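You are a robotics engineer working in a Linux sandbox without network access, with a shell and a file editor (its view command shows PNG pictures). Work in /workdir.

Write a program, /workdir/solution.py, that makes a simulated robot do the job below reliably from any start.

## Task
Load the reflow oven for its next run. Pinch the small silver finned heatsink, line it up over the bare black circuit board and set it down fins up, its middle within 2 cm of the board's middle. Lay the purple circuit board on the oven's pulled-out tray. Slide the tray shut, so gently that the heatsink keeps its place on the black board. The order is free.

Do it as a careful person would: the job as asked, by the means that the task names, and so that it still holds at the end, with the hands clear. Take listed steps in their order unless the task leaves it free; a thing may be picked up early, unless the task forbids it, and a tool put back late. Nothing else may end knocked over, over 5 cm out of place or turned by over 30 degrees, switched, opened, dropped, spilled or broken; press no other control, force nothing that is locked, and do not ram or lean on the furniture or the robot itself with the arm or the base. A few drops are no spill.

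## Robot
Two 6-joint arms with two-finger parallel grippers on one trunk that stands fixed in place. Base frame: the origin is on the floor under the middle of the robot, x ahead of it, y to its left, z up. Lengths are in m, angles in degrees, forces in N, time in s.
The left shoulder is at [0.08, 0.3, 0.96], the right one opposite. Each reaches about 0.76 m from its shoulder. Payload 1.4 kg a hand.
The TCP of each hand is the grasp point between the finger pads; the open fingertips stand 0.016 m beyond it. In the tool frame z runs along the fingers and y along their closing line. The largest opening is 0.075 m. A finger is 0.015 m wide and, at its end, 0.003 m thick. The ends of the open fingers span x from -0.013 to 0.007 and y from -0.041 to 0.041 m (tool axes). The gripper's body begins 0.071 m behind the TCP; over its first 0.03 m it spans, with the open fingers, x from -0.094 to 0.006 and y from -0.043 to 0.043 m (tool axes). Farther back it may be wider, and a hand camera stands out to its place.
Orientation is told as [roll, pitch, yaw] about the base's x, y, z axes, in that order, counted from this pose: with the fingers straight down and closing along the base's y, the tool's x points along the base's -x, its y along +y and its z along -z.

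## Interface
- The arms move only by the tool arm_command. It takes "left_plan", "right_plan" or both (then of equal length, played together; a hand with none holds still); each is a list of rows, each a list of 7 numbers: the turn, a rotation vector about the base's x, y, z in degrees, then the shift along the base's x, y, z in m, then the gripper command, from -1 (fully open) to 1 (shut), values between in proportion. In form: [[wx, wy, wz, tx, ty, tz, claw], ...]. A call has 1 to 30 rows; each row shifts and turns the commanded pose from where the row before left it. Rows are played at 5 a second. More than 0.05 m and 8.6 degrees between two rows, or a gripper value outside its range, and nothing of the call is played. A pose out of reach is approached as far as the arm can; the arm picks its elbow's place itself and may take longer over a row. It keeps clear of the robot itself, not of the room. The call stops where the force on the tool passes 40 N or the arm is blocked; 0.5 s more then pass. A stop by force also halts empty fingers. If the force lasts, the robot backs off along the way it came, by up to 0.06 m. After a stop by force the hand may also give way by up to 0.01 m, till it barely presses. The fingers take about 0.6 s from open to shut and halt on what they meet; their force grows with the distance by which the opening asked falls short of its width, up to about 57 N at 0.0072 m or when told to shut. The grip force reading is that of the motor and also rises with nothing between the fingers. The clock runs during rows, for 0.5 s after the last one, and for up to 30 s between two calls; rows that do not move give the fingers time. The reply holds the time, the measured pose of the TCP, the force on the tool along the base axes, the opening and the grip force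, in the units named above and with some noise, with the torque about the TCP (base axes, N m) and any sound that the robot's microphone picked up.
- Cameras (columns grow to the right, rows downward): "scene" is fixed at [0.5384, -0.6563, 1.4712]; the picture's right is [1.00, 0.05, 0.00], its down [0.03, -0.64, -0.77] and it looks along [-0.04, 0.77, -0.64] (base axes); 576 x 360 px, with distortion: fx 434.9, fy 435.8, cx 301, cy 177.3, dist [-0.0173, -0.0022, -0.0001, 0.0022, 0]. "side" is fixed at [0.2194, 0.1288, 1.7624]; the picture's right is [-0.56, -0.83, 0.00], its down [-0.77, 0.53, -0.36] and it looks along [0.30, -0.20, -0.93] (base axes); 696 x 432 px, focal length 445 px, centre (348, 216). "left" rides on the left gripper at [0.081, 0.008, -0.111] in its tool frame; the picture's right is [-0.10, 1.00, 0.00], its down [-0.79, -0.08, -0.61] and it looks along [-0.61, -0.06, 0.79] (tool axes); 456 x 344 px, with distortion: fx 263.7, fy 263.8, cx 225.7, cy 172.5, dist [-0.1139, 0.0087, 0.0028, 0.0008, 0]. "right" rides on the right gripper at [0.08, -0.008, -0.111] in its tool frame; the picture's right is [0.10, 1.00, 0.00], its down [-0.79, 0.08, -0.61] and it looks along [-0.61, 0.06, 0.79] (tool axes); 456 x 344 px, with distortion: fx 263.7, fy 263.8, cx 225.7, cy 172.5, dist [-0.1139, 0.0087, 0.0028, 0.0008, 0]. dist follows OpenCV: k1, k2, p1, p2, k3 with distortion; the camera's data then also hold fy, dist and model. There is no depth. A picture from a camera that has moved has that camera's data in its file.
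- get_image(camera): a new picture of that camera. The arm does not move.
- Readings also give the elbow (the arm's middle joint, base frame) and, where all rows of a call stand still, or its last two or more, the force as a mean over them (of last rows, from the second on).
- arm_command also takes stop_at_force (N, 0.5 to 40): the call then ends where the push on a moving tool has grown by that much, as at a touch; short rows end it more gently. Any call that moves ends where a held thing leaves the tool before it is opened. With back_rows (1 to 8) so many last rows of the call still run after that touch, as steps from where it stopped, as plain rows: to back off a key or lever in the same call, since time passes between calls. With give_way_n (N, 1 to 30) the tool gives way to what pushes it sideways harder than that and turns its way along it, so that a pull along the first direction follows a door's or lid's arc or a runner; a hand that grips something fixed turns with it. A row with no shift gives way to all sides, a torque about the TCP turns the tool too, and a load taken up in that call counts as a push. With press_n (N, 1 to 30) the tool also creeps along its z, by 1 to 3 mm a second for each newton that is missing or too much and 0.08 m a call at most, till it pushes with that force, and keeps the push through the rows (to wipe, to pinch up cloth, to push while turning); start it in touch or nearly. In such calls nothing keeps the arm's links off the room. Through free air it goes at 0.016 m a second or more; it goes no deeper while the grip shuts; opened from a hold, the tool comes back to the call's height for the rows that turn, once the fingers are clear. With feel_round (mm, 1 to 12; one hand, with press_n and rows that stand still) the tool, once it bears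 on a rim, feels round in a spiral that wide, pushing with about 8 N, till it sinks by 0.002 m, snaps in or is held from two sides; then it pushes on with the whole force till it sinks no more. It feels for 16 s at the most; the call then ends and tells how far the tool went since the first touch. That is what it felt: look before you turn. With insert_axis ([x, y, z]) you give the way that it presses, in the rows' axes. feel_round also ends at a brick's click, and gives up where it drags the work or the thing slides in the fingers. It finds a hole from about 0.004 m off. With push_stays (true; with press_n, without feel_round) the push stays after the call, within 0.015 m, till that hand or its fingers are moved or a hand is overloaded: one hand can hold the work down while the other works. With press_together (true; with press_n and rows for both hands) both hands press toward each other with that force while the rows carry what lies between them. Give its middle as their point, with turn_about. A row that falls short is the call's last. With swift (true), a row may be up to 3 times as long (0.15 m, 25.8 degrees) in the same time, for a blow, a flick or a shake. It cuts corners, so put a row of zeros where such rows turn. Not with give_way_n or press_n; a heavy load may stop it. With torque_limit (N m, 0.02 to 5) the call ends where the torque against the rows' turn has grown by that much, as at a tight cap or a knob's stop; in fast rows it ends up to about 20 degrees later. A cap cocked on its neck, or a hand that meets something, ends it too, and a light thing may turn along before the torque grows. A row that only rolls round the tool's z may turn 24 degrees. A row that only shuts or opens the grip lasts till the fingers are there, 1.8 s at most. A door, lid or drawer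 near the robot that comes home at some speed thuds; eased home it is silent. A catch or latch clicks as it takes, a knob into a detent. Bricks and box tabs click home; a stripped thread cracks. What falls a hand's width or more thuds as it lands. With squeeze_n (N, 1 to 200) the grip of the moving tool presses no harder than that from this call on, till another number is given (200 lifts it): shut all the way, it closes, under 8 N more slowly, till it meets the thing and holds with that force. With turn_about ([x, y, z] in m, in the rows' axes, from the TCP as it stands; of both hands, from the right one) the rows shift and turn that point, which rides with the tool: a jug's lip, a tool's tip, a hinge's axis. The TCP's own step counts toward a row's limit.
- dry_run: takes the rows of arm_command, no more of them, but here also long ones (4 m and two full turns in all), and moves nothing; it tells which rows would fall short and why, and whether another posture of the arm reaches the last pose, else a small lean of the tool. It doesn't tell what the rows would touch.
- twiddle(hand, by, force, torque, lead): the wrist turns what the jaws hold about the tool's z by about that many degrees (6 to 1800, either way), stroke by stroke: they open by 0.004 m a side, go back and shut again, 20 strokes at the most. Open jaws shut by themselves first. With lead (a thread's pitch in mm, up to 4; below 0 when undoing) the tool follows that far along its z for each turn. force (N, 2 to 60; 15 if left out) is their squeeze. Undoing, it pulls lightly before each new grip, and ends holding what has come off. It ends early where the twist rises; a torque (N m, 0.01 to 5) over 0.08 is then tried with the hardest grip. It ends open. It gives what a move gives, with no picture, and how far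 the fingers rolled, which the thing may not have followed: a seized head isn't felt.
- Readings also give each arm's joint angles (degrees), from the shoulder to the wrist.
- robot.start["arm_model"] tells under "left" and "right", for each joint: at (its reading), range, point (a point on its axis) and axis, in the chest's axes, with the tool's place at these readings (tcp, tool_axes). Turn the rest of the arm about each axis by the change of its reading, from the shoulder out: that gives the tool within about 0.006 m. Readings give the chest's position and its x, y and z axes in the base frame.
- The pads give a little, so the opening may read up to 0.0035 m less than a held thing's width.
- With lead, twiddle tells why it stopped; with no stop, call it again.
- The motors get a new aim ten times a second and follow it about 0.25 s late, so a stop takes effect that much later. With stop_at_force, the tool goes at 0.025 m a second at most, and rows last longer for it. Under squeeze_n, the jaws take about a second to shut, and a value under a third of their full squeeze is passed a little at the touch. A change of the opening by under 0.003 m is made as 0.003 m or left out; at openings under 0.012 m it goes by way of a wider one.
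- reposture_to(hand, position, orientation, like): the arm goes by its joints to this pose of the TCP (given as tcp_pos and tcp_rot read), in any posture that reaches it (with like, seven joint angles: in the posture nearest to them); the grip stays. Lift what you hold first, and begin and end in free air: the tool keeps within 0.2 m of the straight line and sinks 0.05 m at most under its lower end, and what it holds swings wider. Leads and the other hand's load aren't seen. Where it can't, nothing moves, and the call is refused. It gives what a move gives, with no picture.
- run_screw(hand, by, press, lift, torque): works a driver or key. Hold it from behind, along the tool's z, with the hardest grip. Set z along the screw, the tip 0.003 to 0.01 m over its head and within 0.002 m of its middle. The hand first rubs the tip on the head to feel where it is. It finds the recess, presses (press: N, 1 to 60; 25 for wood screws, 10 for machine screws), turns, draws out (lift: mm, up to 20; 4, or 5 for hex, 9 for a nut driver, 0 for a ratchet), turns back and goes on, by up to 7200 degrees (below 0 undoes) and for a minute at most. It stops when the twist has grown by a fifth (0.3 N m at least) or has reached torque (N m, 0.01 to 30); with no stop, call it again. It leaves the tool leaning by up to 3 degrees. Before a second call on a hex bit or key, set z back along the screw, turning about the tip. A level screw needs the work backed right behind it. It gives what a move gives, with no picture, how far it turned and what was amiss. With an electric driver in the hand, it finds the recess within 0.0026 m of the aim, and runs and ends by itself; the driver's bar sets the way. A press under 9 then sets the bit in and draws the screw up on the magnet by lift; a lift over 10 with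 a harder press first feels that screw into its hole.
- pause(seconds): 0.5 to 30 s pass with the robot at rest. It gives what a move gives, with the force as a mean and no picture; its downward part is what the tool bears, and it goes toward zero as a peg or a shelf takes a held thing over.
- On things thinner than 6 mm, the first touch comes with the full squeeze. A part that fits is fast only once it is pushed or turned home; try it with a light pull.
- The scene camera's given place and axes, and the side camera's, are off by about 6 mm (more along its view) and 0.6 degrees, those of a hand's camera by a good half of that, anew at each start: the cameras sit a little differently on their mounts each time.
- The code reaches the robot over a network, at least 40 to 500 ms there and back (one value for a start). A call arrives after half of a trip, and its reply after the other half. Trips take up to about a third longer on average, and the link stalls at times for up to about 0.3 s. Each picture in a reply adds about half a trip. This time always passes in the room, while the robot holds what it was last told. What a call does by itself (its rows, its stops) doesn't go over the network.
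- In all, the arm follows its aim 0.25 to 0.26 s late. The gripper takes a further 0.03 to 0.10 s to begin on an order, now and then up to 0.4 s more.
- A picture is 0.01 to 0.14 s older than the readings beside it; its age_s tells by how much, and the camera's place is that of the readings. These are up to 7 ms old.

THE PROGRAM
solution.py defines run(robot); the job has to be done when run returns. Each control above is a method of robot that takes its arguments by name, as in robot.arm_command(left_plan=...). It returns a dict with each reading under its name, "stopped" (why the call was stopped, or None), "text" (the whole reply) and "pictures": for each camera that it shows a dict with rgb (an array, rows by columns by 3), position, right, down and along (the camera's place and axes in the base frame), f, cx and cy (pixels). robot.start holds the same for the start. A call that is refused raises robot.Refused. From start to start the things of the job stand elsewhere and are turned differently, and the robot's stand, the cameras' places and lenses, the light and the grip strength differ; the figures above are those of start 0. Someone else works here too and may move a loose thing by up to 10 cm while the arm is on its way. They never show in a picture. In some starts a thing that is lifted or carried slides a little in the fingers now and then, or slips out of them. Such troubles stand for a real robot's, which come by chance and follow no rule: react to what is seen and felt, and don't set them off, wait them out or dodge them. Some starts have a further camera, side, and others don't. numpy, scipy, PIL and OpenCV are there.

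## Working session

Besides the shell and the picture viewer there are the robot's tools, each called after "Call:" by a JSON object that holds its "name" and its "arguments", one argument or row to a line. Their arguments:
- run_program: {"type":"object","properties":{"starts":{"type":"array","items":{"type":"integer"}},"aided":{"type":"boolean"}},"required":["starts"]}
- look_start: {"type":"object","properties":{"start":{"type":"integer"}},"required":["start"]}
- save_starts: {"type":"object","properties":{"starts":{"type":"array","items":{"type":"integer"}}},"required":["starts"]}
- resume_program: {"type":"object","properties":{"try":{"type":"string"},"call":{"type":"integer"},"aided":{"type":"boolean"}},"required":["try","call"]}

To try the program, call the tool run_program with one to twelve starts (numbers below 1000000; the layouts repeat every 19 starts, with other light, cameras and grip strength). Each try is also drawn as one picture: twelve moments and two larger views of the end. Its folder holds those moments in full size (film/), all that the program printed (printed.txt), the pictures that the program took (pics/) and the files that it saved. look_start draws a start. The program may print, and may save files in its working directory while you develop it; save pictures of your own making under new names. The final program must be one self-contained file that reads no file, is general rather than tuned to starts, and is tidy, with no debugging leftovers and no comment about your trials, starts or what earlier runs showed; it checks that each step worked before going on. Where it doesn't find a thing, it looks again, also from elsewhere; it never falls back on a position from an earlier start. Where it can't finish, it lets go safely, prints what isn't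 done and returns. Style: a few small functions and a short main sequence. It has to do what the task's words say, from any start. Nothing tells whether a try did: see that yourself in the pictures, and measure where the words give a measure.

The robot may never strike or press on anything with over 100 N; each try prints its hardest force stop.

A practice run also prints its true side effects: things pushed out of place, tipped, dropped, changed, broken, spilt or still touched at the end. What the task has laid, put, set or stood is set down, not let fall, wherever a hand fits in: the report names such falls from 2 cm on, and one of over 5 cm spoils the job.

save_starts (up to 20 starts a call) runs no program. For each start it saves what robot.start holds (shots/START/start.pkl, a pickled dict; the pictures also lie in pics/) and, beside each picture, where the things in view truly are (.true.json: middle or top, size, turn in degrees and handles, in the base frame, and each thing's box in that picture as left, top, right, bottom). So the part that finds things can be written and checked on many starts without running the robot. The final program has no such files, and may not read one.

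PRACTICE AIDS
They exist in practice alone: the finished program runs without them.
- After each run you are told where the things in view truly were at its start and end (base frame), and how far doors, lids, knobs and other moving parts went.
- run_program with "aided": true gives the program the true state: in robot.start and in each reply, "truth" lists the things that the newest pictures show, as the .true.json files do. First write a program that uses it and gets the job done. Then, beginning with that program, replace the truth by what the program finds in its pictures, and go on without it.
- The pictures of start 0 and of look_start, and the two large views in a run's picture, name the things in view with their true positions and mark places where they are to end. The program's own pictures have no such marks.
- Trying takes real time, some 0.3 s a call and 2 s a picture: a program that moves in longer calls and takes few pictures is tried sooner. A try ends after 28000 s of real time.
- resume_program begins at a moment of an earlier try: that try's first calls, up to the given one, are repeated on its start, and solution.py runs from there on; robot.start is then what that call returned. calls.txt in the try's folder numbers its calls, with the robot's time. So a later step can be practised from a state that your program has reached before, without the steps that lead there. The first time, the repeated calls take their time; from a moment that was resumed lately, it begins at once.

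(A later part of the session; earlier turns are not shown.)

```bash
cd /workdir/dev && cat p1_model.py p2_vision.py
```

```text
"""Loads the reflow oven: heatsink onto the black board, purple board onto the tray, tray shut.

Work is done in the cell frame: its origin is on the floor under the middle of the pulled-out tray,
x runs into the oven, y to the left and z up. A hand pose is [x, y, z, yaw, pitch, roll]: pitch
leans the fingers forward from straight down, roll tilts their closing line. A part lies at a place
[x, y, z of its foot, yaw].
"""
import copy
import functools
import itertools
from contextlib import suppress
from dataclasses import dataclass, field

import cv2
import numpy as np
from scipy import ndimage
from scipy.spatial.transform import Rotation

# ---------------------------------------------------------------- the cell and the robot

BENCH_Z, TRAY_Z, BOARD_THICKNESS, TRAVEL = 0.85, 0.886, 0.0016, 0.2

# Tints weigh a picture's red, green, blue and roughness; a thing outweighs its surroundings in its tint.
WHITE, DARK, BROWN, BLUE = (1, 0, 0, 0), (-1, 0, 0, 0), (1, 0, -1, 0), (-1, 0, 1, 0)
PURPLE, GREEN, YELLOW = (1, -1.4, 0.4, 0), (-0.7, 1.4, -0.7, 0), (1, 0.4, -1, 0)
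GOLD, FINNED = (0.6, 0.6, -0.4, 0), (0.6, 0, -0.45, 1.5)

# Boxes as (low corner, high corner, tint).
BENCH = ((-0.2, -0.8, 0.82), (0.5, 0.8, BENCH_Z), BLUE)
PANEL = ((-0.116, -0.167, 0.863), (-0.1025, 0.167, 0.969), WHITE)
TRAY = ((-0.103, -0.15, 0.882), (0.102, 0.15, TRAY_Z), BROWN)
UNDER_RIM = ((-0.103, -0.15, BENCH_Z), (0.102, 0.15, TRAY_Z), BROWN)
UNDER_TRAY = ((-0.103, -0.13, BENCH_Z), (0.102, 0.13, TRAY_Z), BROWN)
HANDLE = ((-0.158, -0.07, 0.894), (-0.116, 0.07, 0.906), DARK)
WINDOW = ((-0.1165, -0.069, 0.932), (-0.116, 0.069, 0.959), DARK)
OVEN_FRONT = [
    ((0.0995, -0.16, 0.981), (0.10, 0.16, 1.0545), DARK),       # fascia
    ((0.099, 0.003, 1.006), (0.10, 0.136, 1.038), DARK),        # display
    ((0.0995, -0.158, 0.884), (0.10, 0.158, 0.962), DARK),      # mouth
]
LANDMARKS = [
    ((0.10, -0.1695, 0.858), (0.40, 0.1695, 1.06), WHITE),      # oven
    ((0.0405, -0.469, 0.855), (0.279, -0.291, 0.88), WHITE),    # microscope base
    ((-0.08, 0.301, 0.857), (0.12, 0.539, 0.871), WHITE),       # stencil printer base
    ((-0.08, 0.301, 0.8705), (0.12, 0.539, 0.871), WHITE),      # its top, as its sides mirror the bench
    BENCH,
]
KEEP_OUT = [
    ((0.082, -0.135, 1.005), (0.10, -0.035, 1.04)),             # oven controls
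    ((0.06, -0.455, 0.88), (0.09, -0.30, 0.895)),               # microscope controls
    ((0.11, -0.43, 0.95), (0.28, -0.33, 1.18)),                 # microscope head
    ((-0.095, 0.325, 0.87), (0.12, 0.515, 0.90)),               # stencil frame
    ((-0.04, 0.465, 0.90), (0.08, 0.515, 0.94)),                # squeegee
    ((-0.11, -0.70, 0.85), (0.15, -0.59, 0.875)),               # crimper base
    ((0.04, -0.68, 0.85), (0.15, -0.51, 0.91)),                 # crimper feed
    ((-0.04, -0.675, 0.88), (0.15, -0.625, 1.05)),              # crimper head
    ((-0.17, -0.67, 1.0), (-0.04, -0.63, 1.16)),                # crimper lever
]
TRUNK = ((-0.1, -0.42, 0.78), (0.175, 0.42, 0.87))              # in the base frame
UPPER_ARM, FOREARM, WRIST_LINK = 0.264, 0.252, 0.074
WRIST = np.array([-0.044, 0.0, -0.166])                         # in the tool frame
EYE = np.array([0.08, 0.0, -0.111])                             # the hand's camera
EYE_AXES = np.array([[0, 0.79, -0.61], [1, 0, 0], [0, 0.61, 0.79]])     # across, away from the fingers, along
PINCH = np.array([-0.003, 0.0, 0.008])                          # where the pads take a low thing
FINGERS_DOWN = np.diag([-1.0, 1.0, -1.0])
MAX_OPENING = 0.075
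FIXED_CAMERAS = ("scene", "side")

# Covariances of a pose's error, as [shift, turn in radians].
CAMERA_DOUBT = np.diag([0.008] * 3 + [0.01] * 3) ** 2
FIRST_DOUBT = np.diag([0.014] * 3 + [0.05] * 3) ** 2            # a hand before its first look
LEAST_DOUBT = np.diag([0.002] * 3 + [0.008] * 3) ** 2
DRIFT = np.diag([0.007] * 3 + [0.04] * 3) ** 2                  # what a metre of travel adds
RANDOM = np.random.default_rng(0)


def grid(*axes):
    return np.array(list(itertools.product(*axes)), float)


def turn_z(points, degrees):
    """Turns points about the vertical; the angles broadcast against the points."""
    points = np.asarray(points, float)
    c, s = np.cos(np.radians(degrees)), np.sin(np.radians(degrees))
    x, y, z = points[..., 0], points[..., 1], points[..., 2]
    return np.stack(np.broadcast_arrays(c * x - s * y, s * x + c * y, z), -1)


def wrap(degrees):
    return (degrees + 180) % 360 - 180


def tool_axes(poses):
    """Rotation matrices whose columns are the tool's x, y and z."""
    angles = poses[..., [3, 5, 4]].reshape(-1, 3) * [1, 1, -1]
    turns = Rotation.from_euler("ZXY", angles, degrees=True).as_matrix()
    return turns.reshape(poses.shape[:-1] + (3, 3)) @ FINGERS_DOWN


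def optimise(cost, low, high, first, rounds, seeds=()):
    """Evolutionary search within bounds; returns the cheapest parameters and their cost."""
    low, high = np.array(low, float), np.array(high, float)
    tries = np.clip(np.vstack([RANDOM.uniform(low, high, (first, len(low))), *seeds]), low, high)
    values, brood = cost(tries), max(first // 4, 40)
    for spread in np.geomspace(0.2, 0.015, rounds):
        keep = np.argsort(values)[:max(brood // 8, 6)]
        steps = RANDOM.normal(0, spread, (brood, len(low))) * (RANDOM.random((brood, len(low))) < 0.6)
        young = np.clip(tries[RANDOM.choice(keep, brood)] + steps * (high - low), low, high)
        tries, values = np.vstack([tries[keep], young]), np.r_[values[keep], cost(young)]
    return tries[values.argmin()], values.min()


def risk(gaps, scale=0.006):
    """The cost of a set of clearances: 1 for each that is nil, fading as it grows."""
    return (np.exp(-np.maximum(gaps, 0) / scale) + 10 * np.maximum(-gaps, 0) / scale).sum(-1)


def box_distance(points, boxes):
    """Signed distance from each point to the nearest box, up to 0.1 m."""
    coords = np.moveaxis(points, -1, 0).astype(np.float32, order="C")
    nearest = np.full(points.shape[:-1], 0.1, np.float32)
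    least, most = coords.reshape(3, -1).min(1) - 0.1, coords.reshape(3, -1).max(1) + 0.1
    for low, high, *_ in boxes:
        if (low > most).any() or (high < least).any():
            continue
        x, y, z = (np.maximum(float(a) - c, c - float(b)) for c, a, b in zip(coords, low, high))
        inside = np.minimum(np.maximum(np.maximum(x, y), z), 0)
        outside = np.sqrt(np.maximum(x, 0) ** 2 + np.maximum(y, 0) ** 2 + np.maximum(z, 0) ** 2)
        nearest = np.minimum(nearest, inside + outside)
    return nearest


def hand_balls(side, opening):
    """The hand as balls [x, y, z, radius] in the tool frame, less the very tips of the fingers."""
    housing = np.array([0.0895, 0.009 * side, -0.1225])
    balls = [(*housing, 0.014)]
    balls += [(*housing + turn_z(EYE_AXES @ corner, 6 * side), 0.001) for corner in grid(*[(-0.0095, 0.0095)] * 3)]
    balls += [(x, 0.008 * side, -0.121, 0.006) for x in np.arange(-0.01, 0.08, 0.012)]
    balls += [(-0.044, 0, z, 0.032) for z in (-0.115, -0.14, -0.165, -0.19)]
    balls += [(x, y, z, 0) for x, y, z in grid((-0.094, 0.006), np.linspace(-0.045, 0.045, 5), (-0.06, -0.09))]
    balls += [(x, y, -0.09, 0) for x, y in grid((-0.07, -0.044, -0.02), (-0.045, 0.045))]
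    for z, front, thickness in ((0.003, -0.02, 0.008), (-0.012, -0.04, 0.015), (-0.027, -0.065, 0.021),
                                (-0.042, -0.088, 0.027), (-0.06, -0.088, 0.03)):
        for x, sign in grid(np.linspace(front, 0.007, int(-front / 0.02) + 1), (-1, 0, 1)):
            balls.append((x, sign * (opening / 2 + thickness), z, 0))
    return np.array(balls)


def hand_hulls(opening):
    """Convex sets of tool-frame points that together cover the hand."""
    finger = [(0.007, 0.016, 0.003), (-0.013, 0.016, 0.003), (0.007, -0.04, 0.03), (-0.088, -0.04, 0.022),
              (0.007, -0.06, 0.032), (-0.088, -0.06, 0.022)]
    hulls = [np.array([(x, sign * (opening / 2 + out), z) for x, z, thickness in finger for out in (0, thickness)])
             for sign in (-1, 1)]
    return hulls + [grid((-0.094, 0.003), (-0.045, 0.045), (-0.069, -0.101))]


def fingertips(opening):
    return grid((-0.005, 0.007), (-opening / 2 - 0.003, opening / 2 + 0.003), (0.016,))


def finger_gaps(points, poses, opening):
    """For each pose and point: how far it lies outside the pads' outline, before a pad, and behind a finger's back."""
    x, y, z = np.moveaxis((points - poses[..., None, :3]) @ tool_axes(poses), -1, 0).astype(np.float32, order="C")
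    back, between = 0.016 - z, opening / 2 - abs(y)
    outline = np.max([-back, x - 0.007, -0.73 * (x + 0.004) - 0.68 * back], 0)
    return np.array([outline, between, -0.94 * (between + 0.003) - 0.34 * back.clip(0)])


def arm_posture(side, tcp, axes):
    """For base-frame tool poses: the reserve of reach (m; below 0 is out of reach) and the arm's balls."""
    def dot(a, b):
        return (a * b).sum(-1)

    up = np.array([0.0, 0.0, 1.0])
    column = np.array([0.06, 0.3 * side, 0.96])
    wrist = tcp + axes @ WRIST
    ahead = (wrist - column) * [1, 1, 0]
    ahead /= np.linalg.norm(ahead, axis=-1, keepdims=True)
    across = np.cross(up, ahead)
    sideways = dot(axes[..., 2], across)
    link = axes[..., 2] - sideways[..., None] * across
    link /= np.linalg.norm(link, axis=-1, keepdims=True) + 1e-9
    motor = np.cross(link, across)
    knuckle, shoulder = wrist - WRIST_LINK * link, column + 0.02 * ahead
    out, rise = dot(knuckle - shoulder, ahead), (knuckle - shoulder)[..., 2]
    span = np.hypot(out, rise)
    bend = np.arccos(np.clip((span ** 2 - UPPER_ARM ** 2 - FOREARM ** 2) / (2 * UPPER_ARM * FOREARM), -1, 1))
    lean = np.arctan2(out, rise) - np.arctan2(FOREARM * np.sin(bend), UPPER_ARM + FOREARM * np.cos(bend))
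    elbow = shoulder + UPPER_ARM * (np.sin(lean)[..., None] * ahead + np.cos(lean)[..., None] * up)
    nod = wrap(np.degrees(np.arctan2(dot(link, ahead), link[..., 2]) - lean - bend) - 13.7)
    swing = np.degrees(np.arcsin(np.clip(sideways, -1, 1)))
    roll = np.degrees(np.arccos(np.clip(-dot(motor, axes[..., 0]), -1, 1)))
    joint_room = np.min([88 - abs(nod), 80 - abs(swing), 118 - roll, 150 - np.degrees(bend)], 0)
    reserve = np.minimum(UPPER_ARM + FOREARM - span, 0.0015 * joint_room)
    centres = [wrist + 0.06 * motor, wrist + 0.035 * motor, knuckle, 0.7 * knuckle + 0.3 * elbow]
    return reserve, np.stack(centres, -2), np.array([0.037, 0.04, 0.043, 0.04])


# ---------------------------------------------------------------- pictures

def sample(image, pixels, outside=0.0):
    flat = pixels.reshape(-1, pixels.shape[-2], 2).astype(np.float32)
    values = cv2.remap(image, flat, None, cv2.INTER_LINEAR, borderValue=outside)
    return values.reshape(pixels.shape[:-1] + image.shape[2:])


def hidden(points, eye, boxes):
    """Which points are hidden from the eye by one of the boxes."""
    sight = eye - points + 1e-9
    blocked = np.zeros(points.shape[:-1], bool)
    for low, high, *_ in boxes:
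        a, b = (np.add(low, 4e-4) - points) / sight, (np.add(high, -4e-4) - points) / sight
        enter, leave = np.minimum(a, b).max(-1), np.maximum(a, b).min(-1)
        blocked |= (enter < leave) & (leave > 0) & (enter < 1)
    return blocked


def outline(boxes, eye):
    """Visible points on the boxes' silhouettes, with the edge's direction, the inward direction and the tint."""
    rows = []
    for low, high, tint in boxes:
        corners, facing = np.array([low, high]), np.array([eye < low, eye > high])
        for a, i, j in itertools.product(range(3), (0, 1), (0, 1)):
            b, c = (a + 1) % 3, (a + 2) % 3
            if facing[i, b] != facing[j, c]:
                away = np.hypot(corners[i, b] - eye[b], corners[j, c] - eye[c])
                first, last = np.arctan2([low[a] + 0.005 - eye[a], high[a] - 0.005 - eye[a]], away)
                order, inward = np.argsort([a, b, c]), np.array([0, 1 - 2 * i, 1 - 2 * j])
                for t in eye[a] + away * np.tan(np.arange(first, last, 0.014)):
                    point = np.array([t, corners[i, b], corners[j, c]])
                    rows.append([*point[order], *np.eye(3)[a], *inward[order], *tint])
    rows = np.array(rows)
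    return np.split(rows[~hidden(rows[:, :3], eye, boxes + KEEP_OUT)], [3, 6, 9], 1)


@dataclass
class Fit:
    """An estimate of a camera's error, with its covariance."""
    merit: float
    error: np.ndarray
    doubt: np.ndarray
    good: bool

    def guesses(self, daring, count):
        """The error, and others that stray from it by up to so many times its doubt."""
        strays = RANDOM.multivariate_normal(np.zeros(6), self.doubt, count)
        return self.error + daring * np.linspace(0, 1, count)[:, None] ** 0.5 * strays


class View:
    """A picture with its camera's place and axes in the cell frame."""

    def __init__(self, picture, eye, axes):
        rgb = np.sqrt(picture["rgb"].astype(np.float32) / 255)
        grain = rgb[..., 0] - cv2.GaussianBlur(rgb[..., 0], (0, 0), 1.5)
        self.image = np.dstack([cv2.GaussianBlur(rgb, (0, 0), 0.7), cv2.GaussianBlur(abs(grain), (0, 0), 1.5)])
        self.free = np.ones(rgb.shape[:2], np.float32)
        self.focal = np.array([picture["f"], picture.get("fy", picture["f"])])
        self.centre = np.array([picture["cx"], picture["cy"]])
        self.lens = picture.get("dist", np.zeros(5))
        self.eye, self.axes, self.registered = eye, axes, True

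    def project(self, points):
        local = (points - self.eye) @ self.axes
        x, y = np.moveaxis(local[..., :2] / np.maximum(local[..., 2:], 1e-3), -1, 0)
        k1, k2, p1, p2 = self.lens[:4]
        r2 = np.minimum(x * x + y * y, 2.5)
        gain = 1 + r2 * (k1 + r2 * k2)
        bent = [x * gain + 2 * p1 * x * y + p2 * (r2 + 2 * x * x), y * gain + p1 * (r2 + 2 * y * y) + 2 * p2 * x * y]
        return np.stack(bent, -1) * self.focal + self.centre

    def cover(self, points, radius):
        """Leaves the convex hull of the points, widened by the radius, out of all measurements."""
        depth = (points - self.eye) @ self.axes[:, 2]
        if depth.min() > 0.01:
            filled = points[:, None, None] + np.linspace(0, 1, 4)[:, None] * (points - points[:, None])[:, :, None]
            hull = cv2.convexHull(self.project(filled.reshape(-1, 3)).clip(-2000, 2000).astype(np.int32))
            cv2.fillConvexPoly(self.free, hull, 0)
            cv2.polylines(self.free, [hull], True, 0, int(2 * radius * self.focal[0] / depth.mean()) + 2)

    def rectify(self, points, blockers):
        """The picture's channels at a grid of points; not a number where they cannot be seen."""
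        pixels = self.project(points)
        shade = hidden(points[::4, ::4], self.eye, blockers).astype(np.float32)
        unseen = (sample(self.free, pixels) < 0.99) | (cv2.resize(shade, points.shape[1::-1]) > 0)
        return np.where(unseen[..., None], np.float32("nan"), sample(self.image, pixels))

    def sharpness(self, points):
        """How finely a level surface is pictured at these points; about 1 for the fixed cameras."""
< truncated lines 291-308 >
...& ((points - self.eye) @ self.axes[:, 2] > 0.03))
        near |= not near.any()
        points, along, inward, tints = points[near], along[near], inward[near], tints[near]
        pixels = self.project(points)
        tangent = self.project(points + 0.001 * along) - pixels
        tangent /= np.linalg.norm(tangent, axis=1, keepdims=True) + 1e-9
        normal = tangent[:, ::-1] * [1, -1]
        normal *= np.sign(((self.project(points + 0.001 * inward) - pixels) * normal).sum(1, keepdims=True))
        slope = np.stack([((self.moved(1e-4 * step, pivot).project(points) - pixels) * normal).sum(1) / 1e-4
                          for step in np.eye(6)], 1)
        noise = np.hypot(0.8, 0.0012 * self.focal[0] / np.linalg.norm(points - self.eye, axis=1))

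        steps = np.arange(-reach, reach + 0.1, 0.5)
        lines = pixels[:, None] + steps[:, None] * normal[:, None]
        profile = np.mean([sample(self.image, lines + k * tangent[:, None]) for k in (-2, 0, 2)], 0)
        rise = np.roll(profile, -2, 1) - np.roll(profile, 2, 1)
        clear = np.maximum((rise * tints[:, None]).sum(-1), 0.3 * np.linalg.norm(rise[..., :3], axis=-1))
        visible = (ndimage.minimum_filter1d(sample(self.free, lines), 7, 1, mode="constant") > 0.99)
        peaks = visible & (clear > 0.02) & (clear == ndimage.maximum_filter1d(clear, 7, 1))
        _, (rows, nearest) = ndimage.distance_transform_edt(~peaks, (1e4, 1), return_indices=True)
        clarity = np.tanh(clear[rows, nearest] / 0.06) * peaks.any(1, keepdims=True)
        return slope, noise, np.stack([steps[nearest], clarity * visible, visible])

    def settle(self, boxes, pivot, prior, tries, reach, scales):
        """Draws guesses of the camera's error, all near the first, to the edges; returns distinct fits, best first."""
        first = tries[0]
        slope, noise, table = self.moved(first, pivot).edge_table(boxes, pivot, reach)
        for scale in scales:
            across = (tries - first) @ slope.T
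            steps = (2 * (across + reach) + 0.5).clip(0, 4 * reach).astype(int)
            edge, clarity, visible = table[:, range(len(slope)), steps]
            match = clarity / (1 + ((edge - across) / (scale * noise)) ** 2) ** 2
            surprise = 1 + (tries @ prior * tries).sum(1, keepdims=True) / 12
            merit = 0.3 * (match - 0.2 * visible).sum(1) - 6 * np.log(surprise[:, 0])
            weight = 0.3 * match / (scale * noise ** 2)
            certainty = (weight[:, None] * slope.T) @ slope + prior / surprise[..., None]
            pull = (weight * (edge - across)) @ slope - tries @ prior / surprise
            tries = tries + np.linalg.solve(certainty, pull[..., None])[..., 0]
        fits = []
        while len(fits) < 5 and np.isfinite(merit.max()):
            k = merit.argmax()
            good = match[k].sum() > max(10, 0.25 * visible[k].sum())
            fits.append(Fit(merit[k], tries[k], np.linalg.inv(certainty[k]), good))
            merit[np.linalg.norm(tries[:, :3] - tries[k, :3], axis=1) < 0.006] = -np.inf
        return fits

    def register(self, boxes, pivot, doubt):
        """Fits the boxes' outline to the picture's edges from many first guesses of the camera's error.

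        Returns the corrected view, the error (a shift, and a turn about the pivot) and its covariance;
        if the edges do not fit, the view is left as it is and marked as not registered.
        """
        settle = functools.partial(self.settle, boxes, pivot, np.linalg.inv(doubt))
        slides = np.kron(np.eye(6)[:3], np.linspace(-0.04, 0.04, 21)[:, None])      # along the boxes' edges
        best = Fit(-np.inf, np.zeros(6), doubt, False)
        for daring, scales in (3, (12, 8, 5, 3, 2, 2)), (20, (8, 5, 3, 2, 2)), (12, (4, 3, 2, 1.5, 1.5)):
            rough = settle(np.vstack([best.guesses(daring, 400), best.error + slides]), 70, scales)
            fine = [settle(fit.guesses(4, 80), 16, (3, 2, 1.5, 1, 1, 1))[0] for fit in rough]
            best = max([best, *fine], key=lambda fit: fit.merit)
        best = settle(best.error[None], 6, (1, 1))[0]
        self.fit = int(best.merit), 0, best.error @ np.linalg.inv(doubt) @ best.error  # DEBUG
        self.registered = best.good
        return (self.moved(best.error, pivot), best.error, best.doubt) if best.good else (self, np.zeros(6), doubt)

    def measure(self, marks, place, blockers):
        """Fits fine marks near a place, in distance and tilt too.

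        Returns where their middle seems to be, the rotation vector from the place's pose to theirs, and the match.
        """
        middle = place[:3] + [0, 0, marks[0][0]]
        pairs = np.hstack([np.dstack([[inner, outer], np.full((2, len(inner)), z - marks[0][0])])
                           for z, _, inner, outer in marks])
        pairs, tints = turn_z(pairs, place[3]), np.vstack([[tint] * len(inner) for _, tint, inner, _ in marks])
        visible = ((sample(self.free, self.project(middle + pairs)) > 0.99)
                   & ~hidden(middle + pairs, self.eye, blockers)).all(0)
        if visible.mean() < 0.45:
            return middle, np.zeros(3), 0.0
        pairs, tints = pairs[:, visible], tints[visible]
        sight = (middle - self.eye) / np.linalg.norm(middle - self.eye)
        across = np.cross(sight, (0, 0, 1)) / np.hypot(*sight[:2])
        slides = np.array([across, np.cross(across, sight), sight])

        def match(fits, enough):
            turns = Rotation.from_rotvec(fits[:, 3:]).as_matrix().transpose(0, 2, 1)
            points = (middle + fits[:, :3] @ slides)[:, None, None] + pairs @ turns[:, None]
            colours = sample(self.image, self.project(points))
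            return np.tanh(((colours[:, 0] - colours[:, 1]) * tints).sum(-1) / enough).mean(1)

        def cost(fits):
            plausible = 3 * (fits[:, 3:5] ** 2).sum(1) + 20 * fits[:, 2] ** 2
            return plausible - match(fits, 0.08)

        play = np.array([0.014, 0.011, 0.018, 0.01, 0.01, 0.1])
        fit, _ = optimise(cost, -play, play, 5000, 5, [np.zeros(6)])
        play = np.array([0.002, 0.002, 0.008, 0.07, 0.07, 0.05])
        fit, _ = optimise(lambda fits: cost(fits) - match(fits, 0.25), fit - play, fit + play, 600, 10, [fit])
        return middle + fit[:3] @ slides, fit[3:], match(fit[None], 0.04)[0]


def mark(x, y, z, tint, gap=0.003, step=0.008):
    """A level rectangle that stands out in its tint, as pairs of points just inside and outside its border."""
    inner, outer = [], []
    for axis, (span, other) in enumerate(((x, y), (y, x))):
        count = max(1, round((other[1] - other[0]) / step))
        inset = min(gap, (span[1] - span[0]) / 2)
        for t, (edge, sign) in itertools.product(np.arange(0.5, count) / count, zip(span, (1, -1))):
            along = other[0] + t * (other[1] - other[0])
            inner.append(np.roll([edge + sign * inset, along], axis))
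            outer.append(np.roll([edge - sign * gap, along], axis))
    return z, tint, np.array(inner), np.array(outer)


def search(views, marks, zone, level, yaws, blockers=(), pitch=0.005):
    """The places in the zone where the marks match the views, each with its quality (0 to 1), best first."""
    size = max(np.linalg.norm(outer, axis=1).max() for *_, outer in marks) + 0.015
    cell_size = pitch / 4
    corner = np.array([zone[0][0], zone[1][0]]) - size
    plane = np.stack(np.meshgrid(*[np.arange(low - size, high + size, cell_size) for low, high in zone]), -1)
    groups = []
    for z in sorted({m[0] for m in marks}):
        points = np.dstack([plane, np.full(plane.shape[:2], level + z)])
        plans = [view.rectify(points, blockers) for view in views]
        for tint in sorted({m[1] for m in marks if m[0] == z}):
            pairs = np.stack([np.vstack([m[k] for m in marks if m[:2] == (z, tint)]) for k in (2, 3)])
            groups.append((pairs, [plan @ np.float32(tint) for plan in plans]))

    def match(spots, yaw, thin=1):
        at = ((spots - corner) / cell_size).astype(np.float32)[:, None]
        c, s = np.cos(np.radians(yaw))[..., None], np.sin(np.radians(yaw))[..., None]
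        weights = [view.sharpness(np.c_[spots, np.full(len(spots), level)])[:, None] for view in views]
        evidence, seen, count = 0, 0, 0
        for pairs, layers in groups:
            inner, outer = (at + np.float32(np.stack([c * x - s * y, s * x + c * y], -1) / cell_size)
                            for x, y in pairs[:, ::thin].transpose(0, 2, 1))
            total, heard = 0, 1e-9
            for layer, weight in zip(layers, weights):
                contrast = np.tanh((sample(layer, inner, np.nan) - sample(layer, outer, np.nan)) / 0.08)
                visible = np.isfinite(contrast)
                total = total + weight * np.where(visible, np.maximum(contrast, 0.6 * contrast), 0)
                heard = heard + weight * visible
            evidence, seen = evidence + (total / heard).sum(1), seen + (heard > 1e-6).sum(1)
            count += inner.shape[1]
        return evidence / np.maximum(seen, 0.8 * count)

    spots = grid(*[np.arange(low, high + 1e-6, pitch) for low, high in zone])
    coarse = np.array([match(spots, np.array(yaw), 3) for yaw in yaws])
    found, play = [], np.array([1.5 * pitch, 1.5 * pitch, abs(yaws[1] - yaws[0])])
    for _ in range(8):
        k, i = np.unravel_index(coarse.argmax(), coarse.shape)
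        seed = np.r_[spots[i], yaws[k]]
        (x, y, yaw), cost = optimise(lambda p: -match(p[:, :2], p[:, 2]), seed - play, seed + play, 200, 5, [seed])
        found.append((np.array([x, y, level, wrap(yaw)]), -cost))
        coarse[np.ix_(abs(wrap(yaws - yaws[k])) < 40, np.linalg.norm(spots - spots[i], axis=1) < 0.02)] = -1
    return sorted(found, key=lambda candidate: -candidate[1])


# ---------------------------------------------------------------- the parts

@dataclass
class Grip:
    """A way to pinch a part, in the part's frame."""
    point: tuple        # where the pads close
    heading: float      # the hand's yaw
    width: float
    opening: float      # of the fingers on their way in
    height: float       # of the fingertips over the part's foot
    play: float         # how far the pinch may move toward the hand
    tries: int = 0

    @property
    def release(self):
        return self.width + 0.02


@dataclass(eq=False)
class Part:
    name: str
    size: tuple
    marks: list         # to find it by
    details: list       # to measure it by from nearby
    grips: list
    ridges: list        # whatever stands high enough to be pinched, as (x range, y range, top)
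    clear: float        # a match of its marks that nothing else comes up to
    proof: float        # the same for its details
    period: float = 360
    grain: tuple = (0, 0, 0)                        # the direction in which its details follow closely
    place: np.ndarray = None
    base: "Part" = None                             # what it belongs on, if not the bare tray
    misses: list = field(default_factory=list)      # places where it seemed to be, but could not be got

    @property
    def yaws(self):
        return np.arange(0, self.period, 12.0)

    def missed(self, place):
        return sum(np.linalg.norm(place[:2] - miss[:2]) < 0.025 for miss in self.misses)

    def points(self, places, counts=(3, 3, 2)):
        """A grid of points through the part's box, for each place."""
        spans = [np.linspace(-s / 2, s / 2, n) for s, n in zip(self.size[:2], counts)]
        local = grid(*spans, np.linspace(0, self.size[2], counts[2]))
        return places[..., None, :3] + turn_z(local, places[..., 3:])

    def ridge_points(self):
        tops = [grid(*[np.linspace(a, b, round((b - a) / 0.002) + 1) for a, b in spans], [top - 0.001])
                for *spans, top in self.ridges]
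        return self.place[:3] + turn_z(np.vstack(tops), self.place[3])

    def distance(self, points):
        length, width, height = self.size
        box = (-length / 2, -width / 2, 0), (length / 2, width / 2, height)
        return box_distance(turn_z(points - self.place[:3], -self.place[3]), [box])


def disc(x, y, z, tint, gap, count):
    """A round spot of 2.8 mm radius, given as a mark is."""
    ring = turn_z([1, 0, 0], np.arange(count) * 360 / count)[:, :2]
    return z, tint, (x, y) + (0.0028 - gap) * ring, (x, y) + (0.0028 + gap) * ring


def make_heatsink():
    top, fins = 0.022, np.linspace(-0.02425, 0.02425, 10)
    flanks, ends = grid(fins, np.linspace(-0.016, 0.016, 4)), grid(fins, (-0.0188, 0.0188))
    details = [(top, WHITE, flanks, flanks + (step, 0)) for step in (-0.0022, 0.0022)]
    outermost = grid(fins[[0, -1]], np.linspace(-0.016, 0.016, 16))
    details += [(top, WHITE, ends, ends * (1, 1.13))] * 2 + [(top, WHITE, outermost, outermost * (11 / 9, 1))]
    grips = [Grip((0, 0, 0), heading, 0.04, 0.064, 0.007, 0.012) for heading in (0, 180)]
    grips += [Grip((0, 0, 0), heading, 0.05, 0.072, 0.007, 0.008) for heading in (90, 270)]
    body = (-0.025, 0.025), (-0.02, 0.02), top
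    marks = [mark(*body, FINNED, 0.0035, 0.004)]
    return Part("heatsink", (0.05, 0.04, top), marks, details, grips, [body], 0.62, 0.68, 180, (1, 0, 0))


def make_boards():
    top, corners = BOARD_THICKNESS, grid((-0.04, 0.04), (-0.025, 0.025))
    pads = [disc(x, y, top, GOLD, 0.0022, 4) for x, y in corners]
    fine_pads = [disc(x, y, top, YELLOW, 0.0011, 12) for x, y in corners]
    rows = [((-0.0135, 0.0135), y) for y in ((0.012, 0.018), (-0.018, -0.012))]
    black = Part("black board", (0.09, 0.06, top),
                 pads + [mark(*row, top, GOLD, 0.0025) for row in rows] +
                 [mark((-0.045, 0.045), (-0.03, 0.03), top, DARK, 0.002, 0.01),
                  mark((-0.032, 0.017), (-0.028, -0.02), top, GOLD, 0.002, 0.012)],
                 fine_pads + [mark(*row, top, YELLOW, 0.0012, 0.004) for row in rows], [], [], 0.38, 0.68)
    block = (-0.032, 0.017), (0.0175, 0.0275), 0.0135, GREEN
    header, capacitors = ((-0.042, -0.034), (-0.017, 0.012), 0.01), ((0.019, 0.036), (0.005, 0.011), 0.013)
    grips = [Grip((x, 0.0225, 0), heading, 0.01, 0.032, 0.004, 0.011) for x, heading in ((-0.005, 0), (-0.014, 180))]
    grips += [Grip((-0.038, -0.0025, 0), heading, 0.008, 0.032, 0.003, 0.004) for heading in (90, 270)]
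    purple = Part("purple board", (0.09, 0.06, 0.014),
                  pads + [mark((-0.045, 0.045), (-0.03, 0.03), top, PURPLE, 0.0025), mark(*block, 0.004, 0.005),
                          mark((-0.031, 0.017), (-0.027, -0.017), top, GOLD, 0.002, 0.012)] +
                  [disc(x, 0.008, 0.013, WHITE, 0.0022, 4) for x in (0.022, 0.033)],
                  fine_pads + [disc(0.032, -0.018, top, YELLOW, 0.0011, 8), mark(*block, 0.0012, 0.007),
                               mark((-0.045, 0.045), (-0.03, 0.03), top, PURPLE, 0.002, 0.008)],
                  grips, [block[:3], header, capacitors], 0.4, 0.6)
    return black, purple
```

```bash
cd /workdir/dev && cat p3_robot.py; grep -h "search ? " ../runs/03*/notes.txt | awk '{print $6,$7}' | tr -d '[' | awk '{print $1}' | sort -n | uniq -c
```

```text
# ---------------------------------------------------------------- the cell as seen, and the hands

NO_LOAD = np.zeros((0, 3))


class Setback(Exception):
    """A step did not work out; the job may go on after a fresh look."""


def camera_pose(picture):
    axes = np.array([picture["right"], picture["down"], picture["along"]]).T
    return np.array(picture["position"]), Rotation.from_matrix(axes).as_matrix()


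class Cell:
    """Where the oven stands, what lies around it, and the cameras and hands that work there."""

    def __init__(self, robot, origin):
        self.robot, self.origin = robot, origin[:3]
        self.turn = Rotation.from_euler("z", origin[3], degrees=True).as_matrix()
        self.slid = 0.0
        self.parts = self.heatsink, self.black, self.purple = make_heatsink(), *make_boards()
        self.heatsink.base = self.black
        self.hands = [Hand(self, "left", 1), Hand(self, "right", -1)]
        self.cameras = {name: None for name in FIXED_CAMERAS if name in robot.start["pictures"]}

    def from_base(self, points):
        return (points - self.origin) @ self.turn

    def to_base(self, points):
        return points @ self.turn.T + self.origin

    def on_drawer(self, *boxes):
        """The boxes as far as the drawer has slid."""
        step = [self.slid, 0, 0]
        return [(np.add(low, step), np.add(high, step), tint) for low, high, tint in boxes]

    def tray(self):
        """The low and high corner of what is out of the oven of the tray's top."""
        return np.add(TRAY[0][:2], (self.slid, 0)), np.array(TRAY[1][:2])

    def landmarks(self):
        return LANDMARKS + OVEN_FRONT + self.on_drawer(PANEL, TRAY, WINDOW)

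    def fixtures(self):
        return LANDMARKS + KEEP_OUT + self.on_drawer(PANEL, TRAY, HANDLE)

    def distance(self, points, skip=()):
        """From each point to the nearest fixture or part, the space under the tray, or the robot's trunk."""
        hollow = UNDER_TRAY if UNDER_RIM in skip else UNDER_RIM
        boxes = self.fixtures() + self.on_drawer(hollow) + [self.from_base(np.array(TRUNK))]
        gaps = [part.distance(points) for part in self.parts if part.place is not None and part not in skip]
        return np.min([box_distance(points, boxes), *gaps], 0)

    def snap(self, camera):
        return self.robot.get_image(camera=camera)["pictures"][camera]

    def mask_arms(self, view, owner=None):
        for hand in self.hands:
            for hull in hand_hulls(hand.opening) + ([hand.load] if len(hand.load) else []):
                view.cover(hand.tcp + hull @ hand.axes.T, 0.003 if hand is owner else 0.008)
            if hand is not owner:
                for ends, radius in hand.limbs():
                    view.cover(np.array(ends), radius)

    def look(self):
        """Fresh views from the fixed cameras; each is registered to the landmarks once."""
        views = []
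        for name, pose in self.cameras.items():
            picture = self.snap(name)
            eye, axes = camera_pose(picture)
            view = View(picture, *(pose or (self.from_base(eye), self.turn.T @ axes)))
            self.mask_arms(view)
            if pose is None:
                view = view.register(self.landmarks(), view.eye, CAMERA_DOUBT)[0]
                self.cameras[name] = (view.eye, view.axes) if view.registered else None
            views.append(view)
        return views


class Hand:
    """One arm. Its readings are corrected by what its camera sees of the landmarks."""

    def __init__(self, cell, name, side):
        self.cell, self.name, self.side = cell, name, side
        self.shift, self.twist, self.doubt = np.zeros(3), np.eye(3), FIRST_DOUBT
        self.claw, self.load, self.poor_views = -1.0, NO_LOAD, []
        self.read(cell.robot.start)

    def read(self, reply):
        turn = Rotation.from_euler("xyz", reply[self.name + "_tcp_rot"], degrees=True).as_matrix()
        self.tcp = self.cell.from_base(np.array(reply[self.name + "_tcp_pos"])) + self.shift
        self.axes = self.twist @ self.cell.turn.T @ turn @ FINGERS_DOWN
        self.elbow = self.cell.from_base(np.array(reply[self.name + "_elbow"]))
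        self.opening = reply[self.name + "_opening"]

    @property
    def pose(self):
        yaw, roll, pitch = Rotation.from_matrix(self.axes @ FINGERS_DOWN).as_euler("ZXY", degrees=True)
        return np.r_[self.tcp, yaw, -pitch, roll]

    def arm(self, tcp, axes):
        """The reserve of reach and the arm's balls for true tool poses."""
        as_read = self.cell.to_base(tcp - self.shift), self.cell.turn @ self.twist.T @ axes
        reserve, centres, radii = arm_posture(self.side, *as_read)
        return reserve, self.cell.from_base(centres) + self.shift, radii

    def limbs(self):
        """The arm as (end points, radius) of capsules."""
        motor, _, knuckle, _ = self.arm(self.tcp, self.axes)[1]
        wrist, palm, eye = self.tcp + np.array([WRIST, [-0.044, 0, -0.1], EYE]) @ self.axes.T
        shoulder = self.cell.from_base(np.array([0.08, 0.3 * self.side, 0.96]))
        return [((shoulder, self.elbow), 0.06), ((self.elbow, knuckle), 0.055), ((knuckle, wrist, motor), 0.05),
                ((wrist, palm), 0.04), ((palm, eye), 0.025)]

    def gaps(self, poses, opening, skip=(), landing=False):
        """For each pose the clearances of hand, load and arm, and last the reserve of reach.

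        At a landing the fingertips are meant to be near what is under them, so they count as raised.
        """
        tcp, axes = poses[..., :3], tool_axes(poses)
        reserve, centres, radii = self.arm(tcp, axes)
        balls = hand_balls(self.side, opening)
        ends = fingertips(opening) if landing else np.vstack([fingertips(opening), self.load])
        points = tcp[..., None, :] + np.vstack([balls[:, :3], ends]) @ np.swapaxes(axes, -1, -2)
        points[..., len(balls):, 2] += 0.02 * landing
        radii = np.r_[balls[:, 3], np.zeros(len(ends)), radii]
        gaps = self.cell.distance(np.concatenate([points, centres], -2), skip) - radii
        return np.concatenate([gaps, reserve[..., None] / 2 - 0.002], -1)

    def look(self):
        """A view from the hand's camera, registered to the landmarks."""
        picture = self.cell.snap(self.name)
        eye, axes = camera_pose(picture)
        lever = self.cell.from_base(eye) + self.shift - self.tcp
        view = View(picture, self.tcp + self.twist @ lever, self.twist @ self.cell.turn.T @ axes)
        self.cell.mask_arms(view, self)
        view, error, doubt = view.register(self.cell.landmarks(), self.tcp, self.doubt + LEAST_DOUBT)
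        self.correct(error, doubt)
        return view

    def correct(self, error, doubt):
        turn = Rotation.from_rotvec(error[3:]).as_matrix()
        self.shift, self.twist, self.doubt = self.shift + error[:3], turn @ self.twist, doubt
        self.tcp, self.axes = self.tcp + error[:3], turn @ self.axes

    def align(self, point, tilt, eye, expected, play):
        """Corrects the hand by a level surface that seemed, from the eye, to lie at this point and tilt.

        The surface may itself be off sideways by the play, or by more if the surprise is large. Returns where it lies.
        """
        surprise, sight = np.r_[expected - point, -tilt[:2]], (point - eye) / np.linalg.norm(point - eye)
        wander = max(play, surprise[:2] @ surprise[:2] / 0.04) ** 2
        noise = np.diag([wander + 1e-6, wander + 1e-6, 1e-6, 0.02 ** 2, 0.02 ** 2])
        noise[:3, :3] += 0.0025 ** 2 * np.outer(sight, sight)
        slope, doubt = np.eye(6)[:5], 4 * self.doubt + LEAST_DOUBT
        slope[:3, 3:] = np.cross(point - self.tcp, np.eye(3))
        trust = np.linalg.inv(slope @ doubt @ slope.T + noise)
        gain = doubt @ slope.T @ trust
        self.correct(gain @ surprise, doubt - gain @ slope @ doubt)
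        return expected[:2] - wander * (trust @ surprise)[:2]

    def play(self, rows, **options):
        """Plays rows of [turn, shift] in the base frame; raises a setback if the arm is stopped."""
        for first in range(0, len(rows), 30):
            plan = [[*map(float, row), self.claw] for row in rows[first:first + 30]]
            before = self.pose
            try:
                reply = self.cell.robot.arm_command(**{self.name + "_plan": plan}, **options)
            except self.cell.robot.Refused as refusal:
                raise Setback(f"a move of the {self.name} arm was refused: {refusal}") from refusal
            for hand in self.cell.hands:
                hand.read(reply)
            self.doubt = self.doubt + DRIFT * stride(self.pose - before)
            if reply["stopped"]:
                raise Setback(f"the {self.name} arm was stopped: {reply['stopped']}")

    def move(self, change, speed):
        """Commands a straight move by this change of pose, counted from where the hand is now."""
        count = int(np.ceil(stride(change) / (0.2 * speed) + 1e-6))
        path = self.pose + np.minimum(np.arange(count + 2) / count, 1)[:, None] * change
        axes = self.cell.turn @ self.twist.T @ tool_axes(path)
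        turns = Rotation.from_matrix(axes[1:] @ axes[:-1].transpose(0, 2, 1)).as_rotvec(degrees=True)
        self.play(np.c_[turns, np.diff(path[:, :3], axis=0) @ self.cell.turn.T])

    def reach(self, pose, within=0.003, speed=0.06):
        """Goes straight to the pose, making up for what the soft joints fall short; backs off if it is held up."""
        start, strain = self.pose, np.zeros(6)
        for _ in range(4):
            if stride(pose - self.pose, 600) < within:
                return
            self.move(pose - self.pose, speed)
            strain += pose - self.pose
            if np.linalg.norm(strain[:3]) > 0.034:
                back = start - self.pose
                self.move(back * min(1, 0.03 / stride(back + 1e-6)) - strain, 0.06)
                raise Setback(f"the {self.name} hand was held up on its way")

    def glide(self, start, end, skip, speed):
        """Follows a straight leg, in pieces that are the shorter the less room there is."""
        room = self.gaps(np.linspace(start, end, 16), self.opening, skip)[:, :-1].min()
        if room < 0.03 and stride(end - start) > max(1.5 * room, 0.02):
            self.glide(start, (start + end) / 2, skip, speed)
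            self.glide((start + end) / 2, end, skip, speed)
        else:
            self.reach(end, np.clip(0.35 * room, 0.003, 0.012), speed)

    def travel(self, goal, skip=(), speed=0.1):
        """Goes to the pose by a route that keeps clear of everything but the skipped parts."""
        start = self.pose
        blend = np.clip(1 - abs(np.linspace(0, 3, 34)[:, None] - np.arange(4)), 0, 1)

        def corners(bends):
            return np.linspace(start, goal, 4) + np.pad(bends.reshape(-1, 2, 5), ((0, 0), (1, 1), (0, 1)))

        def cost(bends):
            poses = blend @ corners(bends)
            gaps = self.gaps(poses, self.opening, skip)
            danger = 2 * risk(gaps, 0.009)
            if len(self.load):      # carried low and over the bench, in case it slips
                height = box_distance(poses[..., :3], [BENCH, TRAY])
                danger += care * (height - 0.045).clip(0) + 100 * (-0.15 - poses[..., 0]).clip(0)
            length = (stride(np.diff(poses, axis=1)) * (1 + danger[:, 1:] + danger[:, :-1])).sum(1)
            return length + 500 * (enough + 0.003 - gaps.min((1, 2))).clip(0)

        at_start, at_goal = self.gaps(np.array([start, goal]), self.opening, skip).min(1)
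        enough = min(at_start - 0.003, max(at_goal, 0) - 0.003, 0.004)
        for least_play, effort, care in ((0.03, 200, 150), (0.08, 400, 50), (0.15, 800, 0)):
            play = min(least_play + stride(goal - start), 0.15) * np.array([1, 1, 1, 250, 200] * 2)
            bends, _ = optimise(cost, -play, play, effort, 12, [np.zeros(10), play * ([0, 0, 0.5, 0, 0] * 2)])
            route = corners(bends)[0]
            if self.gaps(blend @ route, self.opening, skip).min() > enough:
                for leg in zip(route, route[1:]):
                    self.glide(*leg, skip, speed)
                return
        raise Setback(f"no clear way for the {self.name} hand")

    def creep(self, goal, way, give, step=0.004, speed=0.012, leeway=0.0):
        """Feels its way to the goal along a direction, step by step, steering back if it strays beyond the leeway.

        A touch shows as command that does not turn into motion. Stops when that adds up to give, and returns it.
        """
        way, wound = np.array(way, float), 0.0
        while wound < give:
            gap = goal - self.pose
            ahead = gap[:3] @ way
            if ahead < 0.001:
                break
            length, before = np.clip(ahead, step / 2, step), self.tcp
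            aside = gap - np.r_[ahead * way, 0, 0, 0]
            aside *= max(1 - leeway / (stride(aside) + 1e-9), 0) * (0.5 if wound < 0.003 else 0.2)
            self.move(aside + np.r_[length * way, 0, 0, 0], speed)
            moved = (self.tcp - before) @ way
            wound = 0.0 if moved > 0.6 * length else wound + length - moved
        return wound

    def set_opening(self, opening, **options):
        self.claw = 1 - 2 * opening / MAX_OPENING
        self.play(np.zeros((3, 6)), **options)

    def park(self):
        home = self.cell.from_base(np.array([0.28, 0.33 * self.side, 1.05]))
        if np.linalg.norm(home - self.tcp) > 0.03:
            self.travel(np.r_[home, 0, 20, 0], speed=0.15)


def stride(change, degrees=200):
    """The size of a change of pose in metres, with so many degrees counting as one."""
    return np.sqrt((change[..., :3] ** 2).sum(-1) + (change[..., 3:] ** 2).sum(-1) / degrees ** 2)


def shifted(x, y, z):
    return np.array([x, y, z, 0, 0, 0])
     24 -3
     17 -2
     14 -1
     48 0
     22 1
      2 2
      6 3
      4 195
      2 198
      3 199
     14 200
     10 201
      5 202
```

```bash
cd /workdir/dev && grep -H "search ? " ../runs/03*/notes.txt | grep -E "\[ ?(19|20)[0-9] " | cut -c1-140; cat show.py; ls ../runs/037_start411/pics | tail -20
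```

```text
../runs/030_start300/notes.txt:[244]   search ? 4 views [200   2   0][0] q0.57 next0.14 
../runs/030_start301/notes.txt:[228]   search ? 4 views [201   6   0][0] q0.64 next0.13 
../runs/030_start302/notes.txt:[233]   search ? 4 views [201   3   0][0] q0.63 next0.10 
../runs/030_start303/notes.txt:[500]   search ? 4 views [201   4   0][0] q0.55 next0.13 
../runs/030_start304/notes.txt:[242]   search ? 4 views [200  -2   0][0] q0.64 next0.13 
../runs/030_start305/notes.txt:[207]   search ? 4 views [200   1   0][0] q0.58 next0.19 
../runs/030_start306/notes.txt:[250]   search ? 4 views [200   2   0][0] q0.63 next0.14 
../runs/030_start307/notes.txt:[229]   search ? 4 views [200   3   0][0] q0.68 next0.15 
../runs/030_start308/notes.txt:[234]   search ? 4 views [200   1   0][0] q0.63 next0.12 
../runs/030_start309/notes.txt:[211]   search ? 4 views [200   1   0][0] q0.70 next0.16 
../runs/030_start310/notes.txt:[229]   search ? 4 views [202   0   0][0] q0.60 next0.10 
../runs/030_start311/notes.txt:[256]   search ? 4 views [198   0   0][0] q0.81 next0.16 
../runs/031_start303/notes.txt:[231]   search ? 4 views [201   5   0][0] q0.55 next0.13 
../runs/031_start312/notes.txt:[196]   search ? 4 views [201   2   0][0] q0.61 next0.28 
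../runs/031_start313/notes.txt:[215]   search ? 4 views [200   3   0][0] q0.67 next0.12 
../runs/031_start314/notes.txt:[226]   search ? 4 views [200   2   0][0] q0.55 next0.18 
../runs/031_start315/notes.txt:[242]   search ? 4 views [201  -2   0][0] q0.67 next0.13 
../runs/031_start316/notes.txt:[206]   search ? 4 views [198   0   0][0] q0.67 next0.17 
../runs/031_start317/notes.txt:[327]   search ? 4 views [201   0   0][1] q0.59 next0.15 
../runs/031_start318/notes.txt:[220]   search ? 4 views [201   2   0][0] q0.63 next0.13 
../runs/031_start319/notes.txt:[250]   search ? 4 views [200  -3   0][0] q0.60 next0.15 
../runs/031_start320/notes.txt:[233]   search ? 4 views [202   2   0][0] q0.64 next0.11 
../runs/031_start321/notes.txt:[237]   search ? 4 views [202   2   0][0] q0.57 next0.11 
../runs/031_start322/notes.txt:[268]   search ? 4 views [199  -1   0][0] q0.61 next0.18 
../runs/036_start404/notes.txt:[426]   search ? 4 views [201  -7   0][0] q0.74 next0.12 
../runs/037_start404/notes.txt:[331]   search ? 4 views [202  -7   0][0] q0.76 next0.11 
../runs/037_start410/notes.txt:[208]   search ? 4 views [200   0   0][0] q0.71 next0.12 
../runs/037_start411/notes.txt:[243]   search ? 4 views [195   4   0][0] q0.59 next0.19 
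../runs/037_start411/notes.txt:[274]   search ? 4 views [195   4   0][0] q0.62 next0.23 
../runs/037_start411/notes.txt:[304]   search ? 4 views [195   4   0][0] q0.62 next0.22 
../runs/037_start411/notes.txt:[335]   search ? 4 views [195   0   0][0] q0.62 next0.23 
../runs/037_start412/notes.txt:[254]   search ? 4 views [200   2   0][0] q0.70 next0.16 
../runs/037_start413/notes.txt:[248]   search ? 4 views [201  -4   0][0] q0.58 next0.11 
../runs/037_start414/notes.txt:[234]   search ? 4 views [200   2   0][0] q0.49 next0.18 
../runs/037_start415/notes.txt:[295]   search ? 4 views [199   1   0][0] q0.75 next0.19 
../runs/037_start416/notes.txt:[236]   search ? 4 views [199   0   0][0] q0.78 next0.12 
../runs/037_start418/notes.txt:[315]   search ? 4 views [202   4   0][0] q0.56 next0.12 
../runs/037_start423/notes.txt:[236]   search ? 4 views [200  -5   0][0] q0.77 next0.14 
import lib, sys, pickle, glob, os
from sol import *
def loadrun(r):
    return pickle.load(open(glob.glob(f'/workdir/runs/{r}*/log.pkl')[0] if not glob.glob(f'/workdir/runs/{r}/log.pkl') else f'/workdir/runs/{r}/log.pkl','rb'))
def getview(L,i):
    n,kw,r=L['log'][i]; p=r['pictures'][kw['camera']]; eye,axes,free,slid,reg=L['views'][i]
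    v=View(p,eye,axes); v.free=np.unpackbits(free)[:v.free.size].reshape(v.free.shape).astype(np.float32); v.registered=reg; v.slid=slid; v.rgb=p['rgb']; v.cam=kw['camera']; return v
def marksof(slid):
    st=[slid,0,0]; return LANDMARKS+OVEN_FRONT+[(np.add(l,st),np.add(h,st),t) for l,h,t in(PANEL,TRAY,WINDOW)]
def draw(L,i,sc=1.4,v=None):
    v=v or getview(L,i); im=v.rgb.copy(); m=v.free<.5; im[m]=(im[m]*.6+np.array([90,0,0])*.4+20).astype(np.uint8)
    im=cv2.resize(im,None,fx=sc,fy=sc,interpolation=cv2.INTER_CUBIC)
    B=marksof(v.slid); P=outline(B,v.eye)[0]
    def dot(uv,c,r=1.5):
        for u in uv:
            if abs(u).max()<3000: cv2.circle(im,tuple(np.round(((u+.5)*sc-.5)*16).astype(int).tolist()),int(r*16),c,-1,cv2.LINE_AA,4)
    dot(v.project(P),(255,0,0)); 
    parts={p.name:p for p in (make_heatsink(),*make_boards())}
    for name,calls,zone,level,(pl,q) in L['searches']:
        if i in calls and name in parts:
            p=parts[name]; z=p.size[2] if name=='heatsink' else .0016
            c=pl[:3]+turn_z(np.array([[-1,-1,0],[1,-1,0],[1,1,0],[-1,1,0]])*np.array(p.size)/2+[0,0,z],pl[3]); uv=(v.project(c)+.5)*sc-.5
            if abs(uv).max()<3000:
                cv2.polylines(im,[np.round(uv*16).astype(np.int32)],True,(255,255,0) if q>.45 else (255,0,255),1,cv2.LINE_AA,4)
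                cv2.putText(im,f'{name[0]}{q:.2f}',tuple(uv[0].astype(int).tolist()),0,.4,(255,255,0),1,cv2.LINE_AA)
    return lib.label(im,f'{i} {v.cam} {v.registered}')
if __name__=='__main__':
    ims=[]
    for a in sys.argv[1:]:
        r,idx=a.split(':'); L=loadrun(r); ims+=[draw(L,int(i)-1) for i in idx.split(',')]
    lib.save('a',lib.tile(ims,3 if len(ims)>4 else 2))
319_left.json
319_left.png
340_left.json
340_left.png
341_right.json
341_right.png
342_scene.json
342_scene.png
343_side.json
343_side.png
349_left.json
349_left.png
372_left.json
372_left.png
373_right.json
373_right.png
374_scene.json
374_scene.png
375_side.json
375_side.png
```

```bash
cd /workdir/dev && head -12 ../runs/037_start411/notes.txt | cut -c1-160; python show.py 037_start411:240,241,242,243
```

```text
[1]   search cell 2 views [594 101   0][1] q0.74 next0.46 
[4] travel left [-311  233 1050][ 0 20  0] off [ 2  1 -1][0 0 0] least 57
[9] travel right [-320 -427 1050][ 0 20  0] off [-2  0 -4][ 0 -1  0] least 28
[10]   reg True 41 / 0 chi1 [-3 -5 -2] [2.4 1.  0.3] sd [0.8 1.2 1.7]
[11]   reg True 36 / 0 chi2 [15  0 -7] [2.4 1.9 0.5] sd [0.7 1.8 1.4]
[12]   reg True 41 / 0 chi3 [-10   2   6] [0.1 0.  0.5] sd [4.1 4.3 3.9]
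[13]   reg True 45 / 0 chi3 [ 4 -6 -5] [-0.1 -0.1  0.7] sd [3.4 3.4 2. ]
[13]   search ? 4 views [0 4 0][0] q0.84 next0.37 
[13]   search purpl 4 views [-19 245 850][-48] q0.71 next0.25 true [-20 245 857][-48]
[13]   search heats 4 views [  43 -112  888][-2] q0.59 next0.36 true [-132 -336  861][-23]
[13]   search heats 4 views [-130 -335  850][158] q0.88 next0.49 true [-132 -336  861][-23]
[13]   search black 4 views [  48 -115  886][103] q0.59 next0.23 true [  46 -114  887][101]
```

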